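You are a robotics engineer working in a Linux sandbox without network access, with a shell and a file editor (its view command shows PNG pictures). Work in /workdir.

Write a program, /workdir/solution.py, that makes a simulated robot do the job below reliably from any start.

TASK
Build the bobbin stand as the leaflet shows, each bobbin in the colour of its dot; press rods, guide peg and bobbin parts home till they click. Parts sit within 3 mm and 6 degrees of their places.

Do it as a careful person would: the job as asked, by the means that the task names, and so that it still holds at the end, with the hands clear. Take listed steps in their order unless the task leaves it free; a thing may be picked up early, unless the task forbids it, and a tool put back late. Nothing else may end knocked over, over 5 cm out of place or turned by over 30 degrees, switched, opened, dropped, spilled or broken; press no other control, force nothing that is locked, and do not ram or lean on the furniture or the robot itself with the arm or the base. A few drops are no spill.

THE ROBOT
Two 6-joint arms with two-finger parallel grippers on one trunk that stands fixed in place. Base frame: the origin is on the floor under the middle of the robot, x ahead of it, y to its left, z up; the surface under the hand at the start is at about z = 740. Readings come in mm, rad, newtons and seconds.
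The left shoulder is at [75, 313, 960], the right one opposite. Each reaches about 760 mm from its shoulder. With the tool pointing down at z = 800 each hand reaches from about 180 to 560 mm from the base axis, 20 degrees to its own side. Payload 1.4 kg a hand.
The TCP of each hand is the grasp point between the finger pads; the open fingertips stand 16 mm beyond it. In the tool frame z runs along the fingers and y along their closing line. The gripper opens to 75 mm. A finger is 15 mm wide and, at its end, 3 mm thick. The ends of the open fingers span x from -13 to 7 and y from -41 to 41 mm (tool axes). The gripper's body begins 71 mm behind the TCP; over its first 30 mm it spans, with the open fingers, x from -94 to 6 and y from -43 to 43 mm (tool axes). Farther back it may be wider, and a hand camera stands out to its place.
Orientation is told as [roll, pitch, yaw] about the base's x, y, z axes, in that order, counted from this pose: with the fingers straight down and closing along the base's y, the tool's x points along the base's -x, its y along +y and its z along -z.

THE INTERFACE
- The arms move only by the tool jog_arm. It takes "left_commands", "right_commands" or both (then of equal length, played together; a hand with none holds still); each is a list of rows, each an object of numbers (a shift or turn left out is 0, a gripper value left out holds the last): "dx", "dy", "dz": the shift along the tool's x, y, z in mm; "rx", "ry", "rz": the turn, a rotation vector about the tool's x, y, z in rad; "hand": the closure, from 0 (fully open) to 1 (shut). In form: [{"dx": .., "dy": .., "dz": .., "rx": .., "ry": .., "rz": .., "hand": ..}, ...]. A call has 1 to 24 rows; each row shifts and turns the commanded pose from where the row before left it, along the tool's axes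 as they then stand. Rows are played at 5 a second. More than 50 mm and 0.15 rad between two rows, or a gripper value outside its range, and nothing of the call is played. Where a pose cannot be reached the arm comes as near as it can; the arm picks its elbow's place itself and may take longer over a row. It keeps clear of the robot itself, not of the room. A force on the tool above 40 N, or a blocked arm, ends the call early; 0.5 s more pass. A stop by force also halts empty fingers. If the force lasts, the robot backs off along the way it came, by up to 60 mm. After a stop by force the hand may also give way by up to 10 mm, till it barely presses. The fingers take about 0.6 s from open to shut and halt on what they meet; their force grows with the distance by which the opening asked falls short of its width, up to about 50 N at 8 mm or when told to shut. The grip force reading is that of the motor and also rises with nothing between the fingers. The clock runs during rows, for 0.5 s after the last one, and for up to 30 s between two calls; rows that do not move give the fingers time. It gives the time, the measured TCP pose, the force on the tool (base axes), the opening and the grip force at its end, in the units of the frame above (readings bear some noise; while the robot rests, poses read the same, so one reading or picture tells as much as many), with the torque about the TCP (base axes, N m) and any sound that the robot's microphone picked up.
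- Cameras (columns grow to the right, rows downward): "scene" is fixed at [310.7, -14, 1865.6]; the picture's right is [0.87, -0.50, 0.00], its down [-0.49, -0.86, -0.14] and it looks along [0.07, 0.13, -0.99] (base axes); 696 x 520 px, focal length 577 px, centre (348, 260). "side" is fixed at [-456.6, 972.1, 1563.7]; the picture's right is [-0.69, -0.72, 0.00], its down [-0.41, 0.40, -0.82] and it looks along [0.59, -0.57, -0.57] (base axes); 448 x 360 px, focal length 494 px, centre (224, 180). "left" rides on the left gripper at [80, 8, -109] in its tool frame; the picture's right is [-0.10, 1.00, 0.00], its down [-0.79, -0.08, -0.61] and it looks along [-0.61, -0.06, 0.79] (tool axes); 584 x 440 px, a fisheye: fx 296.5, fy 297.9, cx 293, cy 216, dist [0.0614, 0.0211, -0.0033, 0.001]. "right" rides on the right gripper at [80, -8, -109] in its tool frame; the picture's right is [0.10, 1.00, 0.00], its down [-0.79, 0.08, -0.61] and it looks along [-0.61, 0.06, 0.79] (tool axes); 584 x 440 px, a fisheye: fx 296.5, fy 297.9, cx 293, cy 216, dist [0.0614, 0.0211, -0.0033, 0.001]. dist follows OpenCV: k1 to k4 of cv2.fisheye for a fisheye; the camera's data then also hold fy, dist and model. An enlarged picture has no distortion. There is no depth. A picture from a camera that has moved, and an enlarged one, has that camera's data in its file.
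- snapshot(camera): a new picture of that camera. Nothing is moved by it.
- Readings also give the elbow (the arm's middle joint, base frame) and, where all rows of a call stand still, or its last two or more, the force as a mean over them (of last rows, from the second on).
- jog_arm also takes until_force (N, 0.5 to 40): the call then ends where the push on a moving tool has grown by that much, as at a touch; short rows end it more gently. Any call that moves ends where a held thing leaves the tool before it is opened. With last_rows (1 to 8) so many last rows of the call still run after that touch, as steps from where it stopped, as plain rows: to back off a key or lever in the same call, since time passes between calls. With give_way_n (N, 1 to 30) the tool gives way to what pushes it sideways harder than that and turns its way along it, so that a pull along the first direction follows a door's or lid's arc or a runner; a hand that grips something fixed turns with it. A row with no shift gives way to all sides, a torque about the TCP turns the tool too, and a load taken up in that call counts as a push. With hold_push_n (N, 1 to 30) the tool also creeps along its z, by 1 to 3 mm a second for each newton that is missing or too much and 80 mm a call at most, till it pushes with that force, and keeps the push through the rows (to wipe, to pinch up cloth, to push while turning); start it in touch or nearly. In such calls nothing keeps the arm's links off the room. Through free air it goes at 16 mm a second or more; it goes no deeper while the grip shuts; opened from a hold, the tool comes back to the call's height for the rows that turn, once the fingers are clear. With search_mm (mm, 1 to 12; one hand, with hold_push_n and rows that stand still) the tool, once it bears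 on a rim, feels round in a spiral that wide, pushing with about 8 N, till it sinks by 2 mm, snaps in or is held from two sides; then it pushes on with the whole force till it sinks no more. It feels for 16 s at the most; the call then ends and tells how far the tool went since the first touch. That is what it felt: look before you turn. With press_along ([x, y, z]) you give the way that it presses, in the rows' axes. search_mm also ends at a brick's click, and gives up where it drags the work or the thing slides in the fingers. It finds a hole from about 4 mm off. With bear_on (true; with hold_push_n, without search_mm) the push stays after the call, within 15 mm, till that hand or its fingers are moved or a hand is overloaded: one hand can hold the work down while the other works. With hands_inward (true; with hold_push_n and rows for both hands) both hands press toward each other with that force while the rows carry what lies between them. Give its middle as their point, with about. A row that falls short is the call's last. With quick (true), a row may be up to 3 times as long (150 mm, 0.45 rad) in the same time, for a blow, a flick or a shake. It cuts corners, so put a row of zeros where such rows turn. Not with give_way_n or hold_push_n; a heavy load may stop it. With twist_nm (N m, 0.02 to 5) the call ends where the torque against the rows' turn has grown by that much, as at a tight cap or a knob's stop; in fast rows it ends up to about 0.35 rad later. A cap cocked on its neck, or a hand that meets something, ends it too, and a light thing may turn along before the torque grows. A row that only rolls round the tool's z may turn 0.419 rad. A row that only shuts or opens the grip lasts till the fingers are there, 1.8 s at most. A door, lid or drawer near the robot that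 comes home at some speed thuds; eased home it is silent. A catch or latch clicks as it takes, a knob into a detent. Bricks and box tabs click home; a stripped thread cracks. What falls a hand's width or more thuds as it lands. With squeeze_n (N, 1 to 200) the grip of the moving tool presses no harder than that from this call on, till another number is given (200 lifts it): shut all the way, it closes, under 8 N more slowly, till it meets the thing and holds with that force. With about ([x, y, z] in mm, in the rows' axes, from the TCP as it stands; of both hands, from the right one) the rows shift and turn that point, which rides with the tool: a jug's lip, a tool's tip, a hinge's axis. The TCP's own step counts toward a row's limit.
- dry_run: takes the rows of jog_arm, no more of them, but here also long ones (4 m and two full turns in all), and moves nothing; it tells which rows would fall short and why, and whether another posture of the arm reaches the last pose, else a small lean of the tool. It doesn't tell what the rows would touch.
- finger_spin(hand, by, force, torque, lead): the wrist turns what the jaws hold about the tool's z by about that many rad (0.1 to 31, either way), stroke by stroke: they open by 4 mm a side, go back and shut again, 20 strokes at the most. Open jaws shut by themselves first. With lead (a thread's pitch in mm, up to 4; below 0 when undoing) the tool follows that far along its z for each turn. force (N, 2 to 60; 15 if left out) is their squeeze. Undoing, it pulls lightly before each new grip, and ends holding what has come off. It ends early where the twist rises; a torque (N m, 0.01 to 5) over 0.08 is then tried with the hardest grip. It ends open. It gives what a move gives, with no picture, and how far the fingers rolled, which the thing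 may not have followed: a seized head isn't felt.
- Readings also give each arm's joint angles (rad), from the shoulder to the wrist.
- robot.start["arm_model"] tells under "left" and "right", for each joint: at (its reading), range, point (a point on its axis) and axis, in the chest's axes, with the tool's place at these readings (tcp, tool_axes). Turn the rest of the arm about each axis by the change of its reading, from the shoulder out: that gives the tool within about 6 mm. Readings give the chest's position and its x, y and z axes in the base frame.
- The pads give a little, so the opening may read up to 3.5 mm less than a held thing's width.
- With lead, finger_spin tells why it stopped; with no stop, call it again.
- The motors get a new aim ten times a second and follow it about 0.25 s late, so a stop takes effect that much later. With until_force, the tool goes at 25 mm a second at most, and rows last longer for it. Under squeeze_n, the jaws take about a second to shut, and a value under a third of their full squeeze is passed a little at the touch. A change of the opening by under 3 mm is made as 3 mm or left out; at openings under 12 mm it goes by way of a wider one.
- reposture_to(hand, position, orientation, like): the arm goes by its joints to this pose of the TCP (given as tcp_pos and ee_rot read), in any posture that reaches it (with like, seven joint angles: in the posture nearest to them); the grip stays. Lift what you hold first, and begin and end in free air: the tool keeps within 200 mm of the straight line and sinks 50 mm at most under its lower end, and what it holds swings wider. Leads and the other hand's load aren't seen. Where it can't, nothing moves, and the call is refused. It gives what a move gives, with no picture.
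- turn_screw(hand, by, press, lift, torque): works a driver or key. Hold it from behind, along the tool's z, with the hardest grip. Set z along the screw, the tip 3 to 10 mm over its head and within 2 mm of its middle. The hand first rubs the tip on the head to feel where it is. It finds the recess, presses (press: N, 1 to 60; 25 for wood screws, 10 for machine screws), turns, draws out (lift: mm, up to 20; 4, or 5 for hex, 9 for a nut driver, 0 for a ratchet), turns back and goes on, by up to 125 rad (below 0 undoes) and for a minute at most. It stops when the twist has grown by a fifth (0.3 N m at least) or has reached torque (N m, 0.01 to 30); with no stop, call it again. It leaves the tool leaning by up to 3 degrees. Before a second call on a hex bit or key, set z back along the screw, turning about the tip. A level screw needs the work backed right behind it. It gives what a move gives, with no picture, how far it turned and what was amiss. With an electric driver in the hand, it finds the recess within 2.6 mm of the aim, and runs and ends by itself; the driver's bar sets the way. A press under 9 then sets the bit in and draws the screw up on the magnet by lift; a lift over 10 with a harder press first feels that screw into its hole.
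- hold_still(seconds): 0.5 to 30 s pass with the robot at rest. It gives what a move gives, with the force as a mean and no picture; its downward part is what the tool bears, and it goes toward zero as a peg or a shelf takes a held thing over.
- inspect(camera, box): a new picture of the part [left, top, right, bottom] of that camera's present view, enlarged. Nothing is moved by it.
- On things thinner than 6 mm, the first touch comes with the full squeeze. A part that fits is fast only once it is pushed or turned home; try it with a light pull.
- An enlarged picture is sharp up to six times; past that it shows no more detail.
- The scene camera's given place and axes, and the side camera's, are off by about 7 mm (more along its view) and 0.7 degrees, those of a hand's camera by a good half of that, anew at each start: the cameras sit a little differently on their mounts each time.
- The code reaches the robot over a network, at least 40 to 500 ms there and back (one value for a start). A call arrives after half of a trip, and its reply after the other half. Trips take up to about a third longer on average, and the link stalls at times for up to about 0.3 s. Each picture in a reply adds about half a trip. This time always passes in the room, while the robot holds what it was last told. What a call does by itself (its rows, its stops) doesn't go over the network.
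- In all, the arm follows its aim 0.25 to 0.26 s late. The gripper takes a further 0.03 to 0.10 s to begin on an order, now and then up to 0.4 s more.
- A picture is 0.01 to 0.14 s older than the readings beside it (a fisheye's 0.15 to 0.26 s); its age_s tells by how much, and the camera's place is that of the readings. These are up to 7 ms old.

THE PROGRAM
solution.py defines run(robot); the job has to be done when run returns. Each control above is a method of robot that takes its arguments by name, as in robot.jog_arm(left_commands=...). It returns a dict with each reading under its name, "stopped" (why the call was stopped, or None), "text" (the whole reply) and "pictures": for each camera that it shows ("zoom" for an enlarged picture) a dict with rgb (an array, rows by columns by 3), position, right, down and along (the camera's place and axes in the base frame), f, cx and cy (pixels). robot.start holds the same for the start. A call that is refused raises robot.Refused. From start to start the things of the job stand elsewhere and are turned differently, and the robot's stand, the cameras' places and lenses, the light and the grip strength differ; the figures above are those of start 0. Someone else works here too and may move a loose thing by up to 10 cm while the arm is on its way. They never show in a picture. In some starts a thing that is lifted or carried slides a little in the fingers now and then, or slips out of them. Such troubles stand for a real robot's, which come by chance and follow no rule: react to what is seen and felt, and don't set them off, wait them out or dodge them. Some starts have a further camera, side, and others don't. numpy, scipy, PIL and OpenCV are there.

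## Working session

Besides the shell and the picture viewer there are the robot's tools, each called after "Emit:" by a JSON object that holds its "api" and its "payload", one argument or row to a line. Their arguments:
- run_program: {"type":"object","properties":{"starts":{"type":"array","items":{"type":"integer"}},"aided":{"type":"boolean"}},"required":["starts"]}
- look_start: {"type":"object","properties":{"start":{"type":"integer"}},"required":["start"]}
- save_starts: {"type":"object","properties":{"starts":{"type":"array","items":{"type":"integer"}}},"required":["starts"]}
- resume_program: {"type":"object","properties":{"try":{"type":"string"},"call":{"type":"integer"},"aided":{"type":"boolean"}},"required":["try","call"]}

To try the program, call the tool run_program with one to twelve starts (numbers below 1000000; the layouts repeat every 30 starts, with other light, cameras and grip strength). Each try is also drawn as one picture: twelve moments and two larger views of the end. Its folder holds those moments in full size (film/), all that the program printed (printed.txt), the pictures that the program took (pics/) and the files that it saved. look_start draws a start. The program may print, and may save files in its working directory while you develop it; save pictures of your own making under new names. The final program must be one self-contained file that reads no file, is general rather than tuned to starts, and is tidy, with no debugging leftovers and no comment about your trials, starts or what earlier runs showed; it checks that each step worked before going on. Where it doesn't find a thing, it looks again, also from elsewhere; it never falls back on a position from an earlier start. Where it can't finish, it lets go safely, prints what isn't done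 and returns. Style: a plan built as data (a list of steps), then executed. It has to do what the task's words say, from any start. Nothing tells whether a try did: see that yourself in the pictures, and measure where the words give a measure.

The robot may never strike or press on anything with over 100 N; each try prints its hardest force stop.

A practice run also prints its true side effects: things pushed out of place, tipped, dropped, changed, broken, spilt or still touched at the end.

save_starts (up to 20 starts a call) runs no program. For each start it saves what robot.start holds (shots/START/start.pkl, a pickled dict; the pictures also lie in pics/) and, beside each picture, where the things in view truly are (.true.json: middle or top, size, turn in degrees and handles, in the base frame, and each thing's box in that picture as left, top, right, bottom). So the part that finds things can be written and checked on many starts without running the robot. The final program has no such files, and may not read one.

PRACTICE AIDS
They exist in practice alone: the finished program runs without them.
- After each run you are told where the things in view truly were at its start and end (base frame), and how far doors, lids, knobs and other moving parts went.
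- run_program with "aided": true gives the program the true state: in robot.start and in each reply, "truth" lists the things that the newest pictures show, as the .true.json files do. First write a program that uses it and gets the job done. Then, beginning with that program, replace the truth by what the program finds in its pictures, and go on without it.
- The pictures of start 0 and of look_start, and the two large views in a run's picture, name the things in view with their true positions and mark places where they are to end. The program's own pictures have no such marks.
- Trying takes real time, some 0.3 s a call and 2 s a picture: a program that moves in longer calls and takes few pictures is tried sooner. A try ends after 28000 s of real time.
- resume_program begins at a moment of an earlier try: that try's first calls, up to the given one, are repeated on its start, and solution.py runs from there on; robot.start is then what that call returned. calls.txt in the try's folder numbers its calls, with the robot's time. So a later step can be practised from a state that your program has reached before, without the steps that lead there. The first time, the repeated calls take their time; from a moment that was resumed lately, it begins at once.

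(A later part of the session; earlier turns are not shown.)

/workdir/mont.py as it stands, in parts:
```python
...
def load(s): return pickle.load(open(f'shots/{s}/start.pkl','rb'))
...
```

Emit:
{"api": "run_program", "payload": {
  "starts": [1,4,9,10]
}}

```text
start 1: the program ran to its end; ended at 68 s after 56 calls; force stops 0; side effects: none; picture: runs/007_start1/film.png
truly, at the start (base frame, mm): bobbin stand plank middle [396.0, 42.0, 755.0], turned -10.0 degrees; orange bobbin whorl middle [259.0, 385.0, 760.0], turned 134.0 degrees; teal bobbin whorl middle [469.0, 257.0, 760.0], turned -60.0 degrees; purple bobbin whorl middle [392.0, 418.0, 760.0], turned 74.0 degrees; beech top rail middle [423.0, -306.0, 756.0], turned -82.0 degrees; white guide peg middle [456.0, -302.0, 755.0], turned 153.0 degrees; steel bobbin rod middle [506.0, -213.0, 820.0], turned -82.0 degrees; orange bobbin core middle [277.0, -320.0, 763.0], turned 5.0 degrees; orange bobbin end middle [537.0, 468.0, 761.0], turned 154.0 degrees; steel bobbin rod middle [513.0, -263.0, 820.0], turned -82.0 degrees; teal bobbin core middle [368.0, -266.0, 763.0], turned 106.0 degrees; teal bobbin end middle [502.0, 378.0, 761.0], turned -83.0 degrees; steel bobbin rod middle [520.0, -312.0, 820.0], turned -82.0 degrees; purple bobbin core middle [260.0, -239.0, 762.0], turned 23.0 degrees; purple bobbin end middle [379.0, 282.0, 761.0], turned -173.0 degrees; bobbin end tray middle [399.0, 340.0, 748.0], turned -83.0 degrees
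truly, at the end (base frame, mm): bobbin stand plank middle [396.0, 42.0, 755.0], turned -10.0 degrees; orange bobbin whorl middle [259.0, 385.0, 760.0], turned 134.0 degrees; teal bobbin whorl middle [469.0, 257.0, 760.0], turned -60.0 degrees; purple bobbin whorl middle [392.0, 418.0, 760.0], turned 74.0 degrees; beech top rail middle [423.0, -306.0, 756.0], turned -82.0 degrees; white guide peg middle [456.0, -302.0, 755.0], turned 153.0 degrees; steel bobbin rod middle [506.0, -213.0, 820.0], turned -82.0 degrees; orange bobbin core middle [277.0, -320.0, 763.0], turned 5.0 degrees; orange bobbin end middle [537.0, 468.0, 761.0], turned 154.0 degrees; steel bobbin rod middle [513.0, -263.0, 820.0], turned -82.0 degrees; teal bobbin core middle [368.0, -266.0, 763.0], turned 106.0 degrees; teal bobbin end middle [502.0, 378.0, 761.0], turned -83.0 degrees; steel bobbin rod middle [520.0, -312.0, 820.0], turned -82.0 degrees; purple bobbin core middle [260.0, -239.0, 762.0], turned 23.0 degrees; purple bobbin end middle [379.0, 282.0, 761.0], turned -173.0 degrees; bobbin core tray middle [398.0, -309.0, 755.0], turned -82.0 degrees

start 4: the program ran to its end; ended at 73 s after 56 calls; force stops 0; side effects: none; picture: runs/007_start4/film.png
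truly, at the start (base frame, mm): bobbin stand plank middle [472.0, 69.0, 755.0], turned -16.0 degrees; orange bobbin whorl middle [331.0, 435.0, 760.0], turned -88.0 degrees; teal bobbin whorl middle [569.0, 392.0, 760.0], turned 95.0 degrees; purple bobbin whorl middle [445.0, 463.0, 760.0], turned -172.0 degrees; beech top rail middle [461.0, -299.0, 756.0], turned -90.0 degrees; white guide peg middle [324.0, -236.0, 755.0], turned -53.0 degrees; steel bobbin rod middle [556.0, -219.0, 820.0], turned -90.0 degrees; orange bobbin core middle [405.0, -291.0, 763.0], turned -24.0 degrees; orange bobbin end middle [289.0, 331.0, 761.0], turned -167.0 degrees; steel bobbin rod middle [556.0, -269.0, 820.0], turned -90.0 degrees; teal bobbin core middle [342.0, -399.0, 763.0], turned 88.0 degrees; teal bobbin end middle [536.0, 478.0, 761.0], turned -85.0 degrees; steel bobbin rod middle [556.0, -319.0, 820.0], turned -90.0 degrees; purple bobbin core middle [512.0, -264.0, 762.0], turned -40.0 degrees; purple bobbin end middle [399.0, 348.0, 761.0], turned -79.0 degrees; bobbin end tray middle [438.0, 394.0, 748.0], turned -88.0 degrees
truly, at the end (base frame, mm): bobbin stand plank middle [472.0, 69.0, 755.0], turned -16.0 degrees; orange bobbin whorl middle [331.0, 435.0, 760.0], turned -88.0 degrees; teal bobbin whorl middle [569.0, 392.0, 760.0], turned 95.0 degrees; purple bobbin whorl middle [445.0, 463.0, 760.0], turned -172.0 degrees; beech top rail middle [461.0, -299.0, 756.0], turned -90.0 degrees; white guide peg middle [324.0, -236.0, 755.0], turned -53.0 degrees; steel bobbin rod middle [556.0, -219.0, 820.0], turned -90.0 degrees; orange bobbin core middle [405.0, -291.0, 763.0], turned -24.0 degrees; orange bobbin end middle [289.0, 331.0, 761.0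], turned -167.0 degrees; steel bobbin rod middle [556.0, -269.0, 820.0], turned -90.0 degrees; teal bobbin core middle [342.0, -399.0, 763.0], turned 88.0 degrees; teal bobbin end middle [536.0, 478.0, 761.0], turned -85.0 degrees; steel bobbin rod middle [556.0, -319.0, 820.0], turned -90.0 degrees; purple bobbin core middle [512.0, -264.0, 762.0], turned -40.0 degrees; purple bobbin end middle [399.0, 348.0, 761.0], turned -79.0 degrees; bobbin core tray middle [436.0, -299.0, 755.0], turned -90.0 degrees

start 9: the program ran to its end; ended at 60 s after 56 calls; force stops 0; side effects: none; picture: runs/007_start9/film.png
truly, at the start (base frame, mm): bobbin stand plank middle [423.0, -10.0, 755.0], turned -3.0 degrees; orange bobbin whorl middle [253.0, 467.0, 760.0], turned 85.0 degrees; teal bobbin whorl middle [420.0, 311.0, 760.0], turned 4.0 degrees; purple bobbin whorl middle [355.0, 409.0, 760.0], turned 122.0 degrees; beech top rail middle [404.0, -280.0, 756.0], turned -86.0 degrees; white guide peg middle [321.0, -188.0, 755.0], turned -62.0 degrees; steel bobbin rod middle [493.0, -193.0, 820.0], turned -86.0 degrees; orange bobbin core middle [235.0, -264.0, 763.0], turned 5.0 degrees; orange bobbin end middle [266.0, 293.0, 761.0], turned 88.0 degrees; steel bobbin rod middle [497.0, -243.0, 820.0], turned -86.0 degrees; teal bobbin core middle [279.0, -378.0, 763.0], turned -22.0 degrees; teal bobbin end middle [522.0, 410.0, 761.0], turned -115.0 degrees; steel bobbin rod middle [501.0, -293.0, 820.0], turned -86.0 degrees; purple bobbin core middle [313.0, -239.0, 762.0], turned -177.0 degrees; purple bobbin end middle [233.0, 373.0, 761.0], turned 82.0 degrees; bobbin end tray middle [385.0, 385.0, 748.0], turned -96.0 degrees
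truly, at the end (base frame, mm): bobbin stand plank middle [423.0, -10.0, 755.0], turned -3.0 degrees; orange bobbin whorl middle [253.0, 467.0, 760.0], turned 85.0 degrees; teal bobbin whorl middle [420.0, 311.0, 760.0], turned 4.0 degrees; purple bobbin whorl middle [355.0, 409.0, 760.0], turned 122.0 degrees; beech top rail middle [404.0, -280.0, 756.0], turned -86.0 degrees; white guide peg middle [321.0, -188.0, 755.0], turned -62.0 degrees; steel bobbin rod middle [493.0, -193.0, 820.0], turned -86.0 degrees; orange bobbin core middle [235.0, -264.0, 763.0], turned 5.0 degrees; orange bobbin end middle [266.0, 293.0, 761.0], turned 88.0 degrees; steel bobbin rod middle [497.0, -243.0, 820.0], turned -86.0 degrees; teal bobbin core middle [279.0, -378.0, 763.0], turned -22.0 degrees; teal bobbin end middle [522.0, 410.0, 761.0], turned -115.0 degrees; steel bobbin rod middle [501.0, -293.0, 820.0], turned -86.0 degrees; purple bobbin core middle [313.0, -239.0, 762.0], turned -177.0 degrees; purple bobbin end middle [233.0, 373.0, 761.0], turned 82.0 degrees; bobbin core tray middle [379.0, -282.0, 755.0], turned -86.0 degrees

start 10: the program ran to its end; ended at 83 s after 56 calls; force stops 0; side effects: none; picture: runs/007_start10/film.png
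truly, at the start (base frame, mm): bobbin stand plank middle [392.0, 65.0, 755.0], turned -22.0 degrees; orange bobbin whorl middle [272.0, 415.0, 760.0], turned -55.0 degrees; teal bobbin whorl middle [490.0, 298.0, 760.0], turned 101.0 degrees; purple bobbin whorl middle [414.0, 405.0, 760.0], turned -22.0 degrees; beech top rail middle [419.0, -263.0, 756.0], turned -93.0 degrees; white guide peg middle [565.0, -437.0, 749.0], turned 90.0 degrees; steel bobbin rod middle [518.0, -188.0, 820.0], turned -93.0 degrees; orange bobbin core middle [295.0, -260.0, 763.0], turned -33.0 degrees; orange bobbin end middle [247.0, 273.0, 761.0], turned 77.0 degrees; steel bobbin rod middle [515.0, -238.0, 820.0], turned -93.0 degrees; teal bobbin core middle [236.0, -347.0, 781.0], turned -45.0 degrees; teal bobbin end middle [544.0, 413.0, 761.0], turned 98.0 degrees; steel bobbin rod middle [512.0, -288.0, 820.0], turned -93.0 degrees; purple bobbin core middle [341.0, -171.0, 763.0], turned -90.0 degrees; purple bobbin end middle [397.0, 290.0, 762.0], turned -90.0 degrees; bobbin end tray middle [397.0, 350.0, 748.0], turned -90.0 degrees
truly, at the end (base frame, mm): bobbin stand plank middle [392.0, 65.0, 755.0], turned -22.0 degrees; orange bobbin whorl middle [272.0, 415.0, 760.0], turned -55.0 degrees; teal bobbin whorl middle [490.0, 298.0, 760.0], turned 101.0 degrees; purple bobbin whorl middle [414.0, 405.0, 760.0], turned -22.0 degrees; beech top rail middle [419.0, -263.0, 756.0], turned -93.0 degrees; white guide peg middle [565.0, -437.0, 749.0], turned 90.0 degrees; steel bobbin rod middle [518.0, -188.0, 820.0], turned -93.0 degrees; orange bobbin core middle [295.0, -260.0, 763.0], turned -33.0 degrees; orange bobbin end middle [247.0, 273.0, 761.0],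 turned 77.0 degrees; steel bobbin rod middle [515.0, -238.0, 820.0], turned -93.0 degrees; teal bobbin core middle [236.0, -347.0, 781.0], turned -45.0 degrees; teal bobbin end middle [544.0, 413.0, 761.0], turned 98.0 degrees; steel bobbin rod middle [512.0, -288.0, 820.0], turned -93.0 degrees; purple bobbin core middle [341.0, -171.0, 763.0], turned -90.0 degrees; purple bobbin end middle [397.0, 290.0, 762.0], turned -90.0 degrees; bobbin core tray middle [394.0, -262.0, 755.0], turned -93.0 degrees
```

```bash
cd /workdir; cat > dev/t8.py <<'EOF'
exec(open('dev/base.py').read())
for s in (1,4,9,10):
    log=pickle.load(open(f'runs/007_start{s}/log.pkl','rb'))
    for n in('left','right'):
        L=[l for l in log if l[0]==n]; C=np.array([l[2] for l in L]); Q=np.array([l[3] for l in L]); E=(C-Q)[1:]*1000; dQ=np.diff(Q,axis=0)*1000; dC=np.diff(C,axis=0)*1000
        out=[]
        for j in range(6):
            m=abs(dQ[:,j])>4; X=np.c_[np.ones(m.sum()),np.sign(dQ[m,j])]; b=np.linalg.lstsq(X,E[m,j],rcond=None)[0]; out.append(f'{b[0]:.1f}/{b[1]:.1f}/{(E[m,j]-X@b).std():.1f}')
        rest=abs(dC).max(1)==0
        print(s,n,'bias/band/sd',' '.join(out),'creep',abs(dQ[rest]).mean(0),[l[5:] for l in L if l[5] or l[6]][:1], 'F sd',np.array([l[4] for l in L]).std(0))
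EOF
python3 dev/t8.py
```

```text
1 left bias/band/sd -0.7/1.5/1.5 0.4/4.9/3.3 -1.2/2.2/3.5 0.5/2.4/3.7 -0.9/1.1/1.8 0.0/2.1/2.3 creep [0.505 0.538 0.835 1.179 0.608 0.384] [] F sd [0.847 0.475 0.594]
1 right bias/band/sd -0.3/2.0/1.8 0.3/5.4/2.8 -1.5/1.7/3.5 1.3/0.9/2.8 -0.6/1.9/3.1 -0.3/1.8/1.9 creep [0.511 0.509 0.567 0.605 0.361 0.4  ] [] F sd [0.894 0.531 0.524]
4 left bias/band/sd -0.7/2.0/2.7 -2.9/3.8/3.3 -1.6/0.7/6.7 2.4/1.6/5.7 -1.4/1.6/2.1 -0.2/2.5/2.9 creep [0.359 0.408 0.776 0.751 0.284 0.289] [] F sd [0.907 0.635 0.604]
4 right bias/band/sd 0.3/2.6/3.0 -0.5/3.8/6.7 1.2/2.4/8.5 -0.4/1.9/6.0 0.1/2.6/3.3 -0.1/2.6/3.4 creep [0.38  0.322 0.727 0.8   0.461 0.227] [] F sd [0.865 0.549 0.585]
9 left bias/band/sd -1.2/2.1/1.8 -1.8/5.1/3.5 3.3/1.0/5.7 -2.7/1.4/4.0 -0.9/3.1/3.1 -0.3/2.7/2.6 creep [0.357 0.118 0.377 0.397 0.203 0.186] [] F sd [0.847 0.529 0.44 ]
9 right bias/band/sd -0.8/1.8/2.0 1.7/4.3/3.5 -4.3/2.5/5.5 1.9/1.7/5.0 0.7/2.7/2.3 -0.6/2.3/2.6 creep [0.406 0.357 0.559 0.701 0.471 0.445] [] F sd [0.937 0.546 0.534]
10 left bias/band/sd -0.0/1.8/1.9 0.9/5.0/3.1 -2.1/1.7/5.3 -0.8/1.8/4.4 0.5/2.8/2.8 0.2/2.4/2.2 creep [0.167 0.188 0.335 0.23  0.06  0.21 ] [] F sd [0.979 0.542 0.556]
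10 right bias/band/sd -1.1/1.7/2.1 0.0/4.8/3.1 -4.0/1.4/5.6 1.8/1.5/5.4 0.4/2.4/3.9 -0.6/2.1/2.8 creep [0.433 0.282 0.28  0.497 0.46  0.179] [] F sd [0.875 0.535 0.466]
```

```bash
cd /workdir; ls; ls dev; cat dev/base.py
```

```text
dev
lst.py
mont.py
pics
runs
shots
solution.py
start0
base.py
cal.pkl
e1.py
e2.py
e3.py
e4.py
sheet.py
t1.py
t2.py
t3.py
t4.py
t5.py
t6.py
t7.py
t8.py
truth.py
vis.py
import numpy as np, cv2, pickle, time
from scipy.spatial.transform import Rotation
np.set_printoptions(precision=3, suppress=True, linewidth=170)
UP=np.array([0.,0.,1.])
DOWN_AXES=np.diag([-1.,1.,-1.])
def rot(v): return cv2.Rodrigues(np.asarray(v,float))[0]
def rotvec(R): return Rotation.from_matrix(R).as_rotvec()
def pose(R,p):
    T=np.eye(4); T[:3,:3]=R; T[:3,3]=p; return T
def inv(T): return pose(T[:3,:3].T,-T[:3,:3].T@T[:3,3])
def unit(v): v=np.asarray(v,float); return v/np.linalg.norm(v)
LO=np.array([-2.583,-1.536,0.035,-1.536,0.035,-2.059]); HI=np.array([3.019,2.059,3.054,1.536,3.107,2.059])
L1,L2,KINK,L3,L4,OFF=264.0,252.24,0.24019,74.0,166.3,44.0
def fk(s,q):
    az=-s*q[0]; er=np.array([np.cos(az),np.sin(az),0])
    d=lambda a: np.sin(a)*er+np.cos(a)*UP
    ph=q[1]+q[2]+q[3]; u=d(ph); v=d(ph-np.pi/2)
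    W=np.array([60,300*s,960.])+20*er+L1*d(q[1])+L2*d(q[1]+q[2]-KINK)+L3*u
    z=rot(v*s*(q[4]-np.pi/2))@u; x=rot(-z*s*q[5])@(-v)
    return pose(np.c_[x,np.cross(z,x),z],W+L4*z+OFF*x)
def ik(s,T):
    x,z=T[:3,0],T[:3,2]; W=T[:3,3]-L4*z-OFF*x-np.array([60,300*s,960.])
    az=np.arctan2(W[1],W[0]); er=np.array([np.cos(az),np.sin(az),0]); el=np.cross(UP,er)
    ph=np.arctan2(z@er,z[2])%(2*np.pi); u=np.sin(ph)*er+np.cos(ph)*UP; v=-np.cos(ph)*er+np.sin(ph)*UP
    q5=np.pi/2+s*np.arctan2(z@np.cross(v,u),z@u)
    q6=-s*np.arctan2(x@np.cross(z,-v),x@-v)
    P=W-L3*u-20*er; r,h=P@er,P[2]
    c=(r*r+h*h-L1*L1-L2*L2)/(2*L1*L2)
    if abs(c)>1: return None
    e=np.arccos(c); q2=np.arctan2(r,h)-np.arctan2(L2*np.sin(e),L1+L2*np.cos(e)); q3=e+KINK
    return np.array([-s*az,q2,q3,ph-q2-q3,q5,q6])
def margin(q): return -1 if q is None else min((q-LO).min(),(HI-q).min(),q[2]-KINK-0.1)
def tool(p,yaw=0.,tilt=0.,roll=0.):
    "yaw: direction the camera looks to; tilt>0: fingers lean forward, camera sinks"
    return pose(rot([0,0,yaw])@rot([0,-tilt,0])@rot([roll,0,0])@DOWN_AXES,p)
class Arm:
    def __init__(s,robot,name):
        s.robot=robot; s.name=name; s.s=1 if name=='left' else -1; s.take(robot.start)
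    def take(s,r):
        s.r=r; s.T=pose(Rotation.from_euler('xyz',r[s.name+'_ee_rot']).as_matrix()@DOWN_AXES,r[s.name+'_tcp_pos'])
        s.q=np.delete(np.array(r[s.name+'_joint angles']),2); s.F=np.array(r[s.name+'_ft_force']); s.w=r[s.name+'_grip_width']; return r
    def jog(s,rows,**k): return s.take(s.robot.jog_arm(**{s.name+'_commands':rows},**k))
    def rows(s,Ts,T0=None):
        out=[]; A=s.T if T0 is None else T0
        for B in Ts:
            D=inv(A)@B; out.append(dict(zip(('dx','dy','dz','rx','ry','rz'),map(float,np.r_[D[:3,3],rotvec(D[:3,:3])])))); A=B
        return out
    def line(s,T,step=40,ang=0.13,still=1,**k):
        d=T[:3,3]-s.T[:3,3]; w=rotvec(T[:3,:3]@s.T[:3,:3].T); n=int(max(np.linalg.norm(d)/step,np.linalg.norm(w)/ang))+1
        R=s.rows([pose(rot(w*i/n)@s.T[:3,:3],s.T[:3,3]+d*i/n) for i in range(1,n+1)])+[{}]*still
        for i in range(0,len(R),24):
            r=s.jog(R[i:i+24],**k)
            if r['stopped']: print('STOPPED',r['stopped']); break
        return r
    def joint(s,T,still=2):
        q1=ik(s.s,T); q0=ik(s.s,s.T); assert margin(q1)>0,(q1,T)
        for n in range(1,99):
            R=s.rows([fk(s.s,q0+(q1-q0)*i/n) for i in range(1,n+1)])
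            if all(np.linalg.norm([r['dx'],r['dy'],r['dz']])<45 and np.linalg.norm([r['rx'],r['ry'],r['rz']])<0.14 for r in R): break
        R+=[{}]*still
        for i in range(0,len(R),24):
            r=s.jog(R[i:i+24])
            if r['stopped']: print('STOPPED',r['stopped']); break
        return r
    def show(s,tag=''):
        print(tag,s.r['time'],s.T[:3,3],np.array(s.r[s.name+'_ee_rot']),'F',s.F,'w',s.w,s.r[s.name+'_finger_force'],s.r['stopped'],s.r.get('sound',''))
def project(c,P):
    X=(np.asarray(P,float)-c['position'])@np.c_[c['right'],c['down'],c['along']]
    if 'dist' in c:
        r=np.hypot(X[...,0],X[...,1]); t=np.arctan2(r,X[...,2]); k=c['dist']; t2=t*t
        td=t*(1+t2*(k[0]+t2*(k[1]+t2*(k[2]+t2*k[3]))))/np.maximum(r,1e-9)
        return np.stack([c['cx']+c['f']*td*X[...,0],c['cy']+c['fy']*td*X[...,1]],-1)
    return np.stack([c['cx']+c['f']*X[...,0]/X[...,2],c['cy']+c['f']*X[...,1]/X[...,2]],-1)
```

```bash
cd /workdir; cat dev/vis.py; cat dev/t4.py; cat dev/t5.py; cat dev/truth.py; cat dev/sheet.py
```

```text
def twist(v):
    return pose(rot(v[3:]),v[:3])
def untwist(T): return np.r_[T[:3,3],rotvec(T[:3,:3])]
def apply(T,P): return np.asarray(P,float)@T[:3,:3].T+T[:3,3]
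FISH_OFF=0.7
class View:
    def __init__(s,c):
        s.img=c['rgb'].astype(np.float32); s.h,s.w=s.img.shape[:2]; s.lin=(s.img/255)**2.2
        R=np.c_[c['right'],c['down'],c['along']]; u,_,v=np.linalg.svd(R)
        s.pose=pose(u@v,c['position']); s.dist=c.get('dist'); s.f=np.array([c['f'],c.get('fy',c['f'])])
        s.c=np.array([c['cx'],c['cy']])-(0.5 if s.dist is None else FISH_OFF)
    def pixel(s,X):
        if s.dist is None: return s.c+s.f*X[...,:2]/np.maximum(X[...,2:],1e-3)
        r=np.maximum(np.hypot(X[...,0],X[...,1]),1e-9); t=np.arctan2(r,X[...,2]); k=s.dist; t2=t*t
        return s.c+s.f*X[...,:2]*(t*(1+t2*(k[0]+t2*(k[1]+t2*(k[2]+t2*k[3]))))/r)[...,None]
    def project(s,P): return s.pixel(apply(inv(s.pose),P))
    def ray(s,u):
        m=(np.asarray(u,float)-s.c)/s.f
        if s.dist is None: d=np.concatenate([m,np.ones_like(m[...,:1])],-1)
        else:
            td=np.maximum(np.linalg.norm(m,axis=-1,keepdims=True),1e-9); t=td.copy(); k=s.dist
            for _ in range(8): t2=t*t; t=td/(1+t2*(k[0]+t2*(k[1]+t2*(k[2]+t2*k[3]))))
            d=np.concatenate([m/td*np.sin(t),np.cos(t)],-1)
        return d/np.linalg.norm(d,axis=-1,keepdims=True)@s.pose[:3,:3].T
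    def inside(s,u,m=2): return (u[...,0]>m)&(u[...,0]<s.w-1-m)&(u[...,1]>m)&(u[...,1]<s.h-1-m)
    def sample(s,u,img=None):
        u=np.asarray(u,np.float32); a=u.reshape(-1,u.shape[-2],2)
        o=cv2.remap(s.img if img is None else img,a[...,0],a[...,1],cv2.INTER_LINEAR,borderMode=cv2.BORDER_REPLICATE)
        return o.reshape(u.shape[:-1]+o.shape[2:])
def circle(c,r,n):
    a=np.arange(n)*2*np.pi/n; d=np.c_[np.cos(a),np.sin(a),0*a]
    return c+r*d,np.cross(UP,d)
def segment(a,b,n):
    a,b=np.array(a,float),np.array(b,float); return a+(b-a)*((np.arange(n)+.5)/n)[:,None],np.tile(unit(b-a),(n,1))
def plank_outline(eye):
    L=[circle([x,16,0],4.6,16) for x in(-88,0,88)]+[circle([44,-40,0],5.1,16)]+[circle([x,-40,0.5],9,24) for x in(-88,0,88)]
    C=np.array([[-135,-60,0],[135,-60,0],[135,60,0],[-135,60,0]],float)
    for i in range(4):
        a,b=C[i],C[(i+1)%4]; L.append(segment(a,b,int(np.linalg.norm(b-a)/5)))
    return np.vstack([l[0] for l in L]),np.vstack([l[1] for l in L])
def edge_profiles(v,u,n,span):
    t=np.arange(-span-1,span+1.01,0.5); tang=n[:,::-1]*[1,-1]
    prof=sum(v.sample(u[:,None]+t[None,:,None]*n[:,None]+k*tang[:,None],v.lin) for k in(-1,0,1))/3
    g=np.linalg.norm(prof[:,3:]-prof[:,:-3],axis=-1)/1.5
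    g*=116/(prof.max(-1).mean(1,keepdims=True)+.01)**.545
    return (t[3:]+t[:-3])/2,g
def fit(v,outline,T,sig,spans=(8,4,2,2),mask=None,dbg=None):
    T0=T.copy(); W=np.diag(1/np.asarray(sig,float)**2)
    for span in spans:
        M=inv(v.pose)@T; P,D=outline(inv(M)[:3,3]); X=apply(M,P); u=v.pixel(X); ok=v.inside(u,3)&(X[:,2]>10)
        if mask is not None: ok&=mask(v,u)
        P,D,u=P[ok],D[ok],u[ok]
        d=v.pixel(apply(M,P+0.05*D))-u; d/=np.linalg.norm(d,axis=1,keepdims=True); n=d[:,::-1]*[1,-1]
        eps=np.array([.01]*3+[1e-4]*3)
        J=np.stack([((v.pixel(apply(M@twist(e),P))-u)*n).sum(1)/e.sum() for e in np.diag(eps)],1)
        t,g=edge_profiles(v,u,n,span)
        a,b,c=g[:,:-2],g[:,1:-1],g[:,2:]; peak=(b>=a)&(b>c)
        pos=t[1:-1]+0.25*np.clip((a-c)/np.minimum(a-2*b+c,-1e-6),-1,1); strength=peak*b**2/(b**2+8.**2)*(b/(g.max(1,keepdims=True)+1e-6))**.5
        x=np.zeros(6); x0=untwist(inv(T0)@T); I=np.arange(len(P))
        for sg in np.geomspace(span/1.5,max(span/8,.4),6):
            like=strength/(1+((pos-(J@x)[:,None])/sg)**2)**2; k=like.argmax(1); w=like[I,k]/max(sg,.4)**2; y=pos[I,k]
            H=J.T@(J*w[:,None])*0.3; x=np.linalg.solve(H+W,0.3*J.T@(w*y)-W@x0)
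        T=T@twist(x)
    res=y-J@x; good=(np.abs(res)<.7)&(strength[I,k]>.3)
    if dbg is not None: dbg.update(u=u,n=n,res=res,good=good,P=P)
    return T,H,good.mean(),np.sqrt(np.mean(res[good]**2))
exec(open('dev/base.py').read()); exec(open('dev/vis.py').read())
from sheet import sheet
import sys
def gripmask(v):
    g=cv2.GaussianBlur(v.img,(0,0),1.5); m=(g.max(-1)<75).astype(np.uint8)
    m=cv2.morphologyEx(m,cv2.MORPH_OPEN,np.ones((5,5))); n,l=cv2.connectedComponents(m)
    m=np.isin(l,[k for k in np.unique(l[-60:,200:380]) if k]).astype(np.uint8); m[:170]=0
    m=cv2.dilate(m,np.ones((9,9))); return lambda v,u: m[np.clip(u[:,1].astype(int),0,v.h-1),np.clip(u[:,0].astype(int),0,v.w-1)]==0
def coarse(v,T):
    im=cv2.GaussianBlur(v.img,(0,0),1.5); r,g,b=im.transpose(2,0,1); s=r+g+b+30
    ch=np.dstack([(r-g)/s,(g-b)/s,np.log(s)]).astype(np.float32)
    A=np.radians(np.arange(-8,8.1,.5)); best=(-1e9,)
    feats=[]
    for c,r0,w in [([-88,-40,0],9,[3,1.5,1]),([0,-40,0],9,[-5,0,0]),([88,-40,0],9,[0,-6,0])]+[([x,16,0],4.6,[0,0,-.7]) for x in(-88,0,88)]+[([44,-40,0],5.1,[0,0,-.7])]:
        feats.append((np.r_[circle(c,r0*.4,4)[0],circle(c,r0*1.6+1,8)[0]],np.array(w)))
    P=np.vstack([f[0] for f in feats]); Wt=np.array([f[1] for f in feats]); X=apply(inv(v.pose)@T,P)
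    rv=np.array([[a,b,c] for a in A for b in A for c in np.radians([-6,-4,-2,0,2,4,6])]); R=Rotation.from_rotvec(rv).as_matrix()
    u=v.pixel(np.einsum('hij,pj->hpi',R,X)); S=v.sample(u,ch).reshape(len(R),7,12,3); ins=v.inside(u).reshape(len(R),7,12).all(-1)
    sc=(np.clip(((S[:,:,:4].mean(2)-S[:,:,4:].mean(2))*Wt).sum(-1),-.3,.6)*ins).sum(1); k=sc.argmax()
    return v.pose@pose(R[k],[0,0,0])@inv(v.pose)@T
out={}
for s in range(3):
    P,log=pickle.load(open(f'runs/005_start{s}/log.pkl','rb'))
    Tp=pose(rot([0,0,np.radians(P['yaw'])]),np.array(P['centre'])+[0,0,15]); ims=[]; rec=[]
    for n,r,c in log[1:]:
        v=View(c); d={}
        if 'zoom' in n:
            Tz,H,q,e=fit(v,plank_outline,T,[10]*3+[.1]*3,spans=(3,2,2),dbg=d); print('  zoom',round(q,2),round(e,2),untwist(inv(inv(T)@v.pose)@(inv(Tz)@v.pose))*[1,1,1,57.3,57.3,57.3]); continue
        T,H,q,e=fit(v,plank_outline,coarse(v,Tp),[10]*3+[.1]*3,mask=gripmask(v),dbg=d)
        Ct=Tp@inv(T)@v.pose; rec.append((n,r,v.pose,Ct,q,T,H))
        if s==0 and len(rec)%4==0: print(n,round(q,2),round(e,2),Ct[:3,3]-v.pose[:3,3],np.degrees(rotvec(Ct[:3,:3]@v.pose[:3,:3].T)))
    out[s]=(Tp,rec); print(s,np.sort([x[4] for x in rec])[:20].round(2))
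pickle.dump(out,open('dev/cal.pkl','wb'))
exec(open('dev/base.py').read()); exec(open('dev/vis.py').read())
out=pickle.load(open('dev/cal.pkl','rb'))
def mount(s):
    R=np.c_[[-0.0975*s,0.995,0],[-0.7866,-0.0771*s,-0.6127],[-0.6097,-0.0597*s,0.7904]]; u,_,v=np.linalg.svd(R); return pose(u@v,[80,7.8*s,-109.3])
def readT(r,n): return pose(Rotation.from_euler('xyz',r[n+'_ee_rot']).as_matrix()@DOWN_AXES,r[n+'_tcp_pos'])
def frames(s,q):
    az=-s*q[0]; er=np.array([np.cos(az),np.sin(az),0]); d=lambda a: np.sin(a)*er+np.cos(a)*UP
    ph=q[1]+q[2]+q[3]; p1=np.array([60,300*s,960.]); p2=p1+20*er; p3=p2+L1*d(q[1]); p4=p3+L2*d(q[1]+q[2]-KINK); W=p4+L3*d(ph); el=np.cross(UP,er); T=fk(s,q)
    return np.array([p1,p2,p3,p4,W,W]),np.array([-s*UP,el,el,el,s*d(ph-np.pi/2),-s*T[:3,2]]),T
def grav(s,q):
    P,A,T=frames(s,q); coms=[((P[1]+P[2])/2,1.3,1),((P[2]+P[3])/2,1.0,2),((P[3]+P[4])/2,.45,3),(P[4]+20*T[:3,2],.4,4),(P[4]+70*T[:3,2]+8*T[:3,0],.7,5)]
    return np.array([sum(np.cross(c-P[j],-9.81*m*UP)@A[j]/1000 for c,m,k in coms if k>=j) for j in range(6)])
if __name__=='__main__':
  for st,(Tp,rec) in out.items():
    for n,s in(('left',1),('right',-1)):
        R=[x for x in rec if x[0]==n]
        # reading noise
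        e=np.array([untwist(inv(fk(s,np.delete(r[n+'_joint angles'],2)))@readT(r,n)) for _,r,*_ in R]); 
        M=np.array([untwist(inv(mount(s))@inv(readT(r,n))@C) for _,r,C,*_ in R]); M2=np.array([untwist(inv(mount(s))@inv(fk(s,np.delete(r[n+'_joint angles'],2)))@C) for _,r,C,*_ in R])
        k=[1,1,1,57.3,57.3,57.3]
        0 and print(st,n,'fk-vs-read sd',e.std(0)*k,'cam-vs-read',M.mean(0)*k,M.std(0)*k,'cam-vs-fk',M2.std(0)*k)
        Q=[ik(s,readT(x[1],n)) for x in R]; qprev=[Q[0]]+Q[:-1]
        for name in ('E+base+dq+sag+lash',):
            def res(p):
                o=[]
                for q,qp,x in zip(Q,qprev,R):
                    dq=np.zeros(6); B=np.eye(4)
                    if 'base' in name: B=pose(np.eye(3),Tp[:3,3])@twist(p[6:12]*[1,1,1,.01,.01,.01])@pose(np.eye(3),-Tp[:3,3])
                    if 'dq' in name: dq+=p[12:18]*.01
                    if 'sag' in name: dq+=p[18:24]*grav(s,q)*.01
                    if 'lash' in name: dq+=p[24:30]*np.sign(q-qp)*.01
                    C=B@fk(s,q+dq)@twist(p[:6]*[1,1,1,.01,.01,.01])@mount(s)
                    # compare at the plank
                    D=inv(Tp)@x[3]@inv(C)@Tp; o.append(untwist(D)*[1,1,1,200,200,200])
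                return np.array(o)
            from scipy.optimize import least_squares
            f=least_squares(lambda p:np.r_[res(p).ravel(),p*.05],np.zeros(30),loss='soft_l1',max_nfev=15); r=res(f.x)
            print('   ',name.ljust(20),np.sqrt((r**2).mean(0))*[1,1,1,.2865,.2865,.2865])
            if name.endswith(('sag','lash')): print('        ',f.x.round(2).tolist())
import json, pickle, numpy as np
def things(s):
    import glob
    T={}
    for f in glob.glob(f'shots/{s}/pics/000_*.true.json'):
        for t in json.load(open(f))['things']: T[(t['name'],tuple(t['centre']))]=t
    return list(T.values())
if __name__=='__main__':
  for s in range(20):
    T=things(s); P=[t for t in T if 'plank' in t['name']][0]; a=np.radians(P['yaw']); R=np.array([[np.cos(a),-np.sin(a)],[np.sin(a),np.cos(a)]])
    H=np.array([[-88,16],[0,16],[88,16],[44,-40]])@R.T+P['centre'][:2]
    d=lambda p,s: np.linalg.norm(np.atleast_2d(p)[:,:2]-[60,300*s],axis=1).astype(int).tolist()
    g=lambda n: np.array([t['centre'] for t in T if n in t['name']])
    print(s,'holes R',d(H,-1),'L',d(H,1),'| R: rod',d(g('rod'),-1),'peg',d(g('peg'),-1),'core',d([t['centre'] for t in T if t['name'].endswith('core')],-1),'rail',d(g('rail'),-1),'| L: whorl',d(g('whorl'),1),'end',d([t['centre'] for t in T if t['name'].endswith('end')],1))
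import sys, cv2, numpy as np, glob
def sheet(ims,out,cols=3,w=None,labels=None):
    w=w or 1500//cols
    T=[]
    for i,im in enumerate(ims):
        h=int(im.shape[0]*w/im.shape[1]); t=cv2.resize(im,(w,h),interpolation=cv2.INTER_AREA if w<im.shape[1] else cv2.INTER_CUBIC)
        if labels: cv2.putText(t,str(labels[i]),(4,16),0,0.5,(0,255,255),1,cv2.LINE_AA)
        T.append(t)
    rows=[]
    for i in range(0,len(T),cols):
        r=T[i:i+cols]; H=max(t.shape[0] for t in r)
        r=[np.pad(t,((0,H-t.shape[0]),(0,0),(0,0))) for t in r]+[np.zeros((H,w,3),np.uint8)]*(cols-len(r))
        rows.append(np.hstack(r))
    cv2.imwrite(out,np.vstack(rows))
if __name__=='__main__':
    fs=sys.argv[3:]
    sheet([cv2.imread(f) for f in fs],sys.argv[1],int(sys.argv[2]),labels=[f.split('/')[-1][:-4] for f in fs])
```

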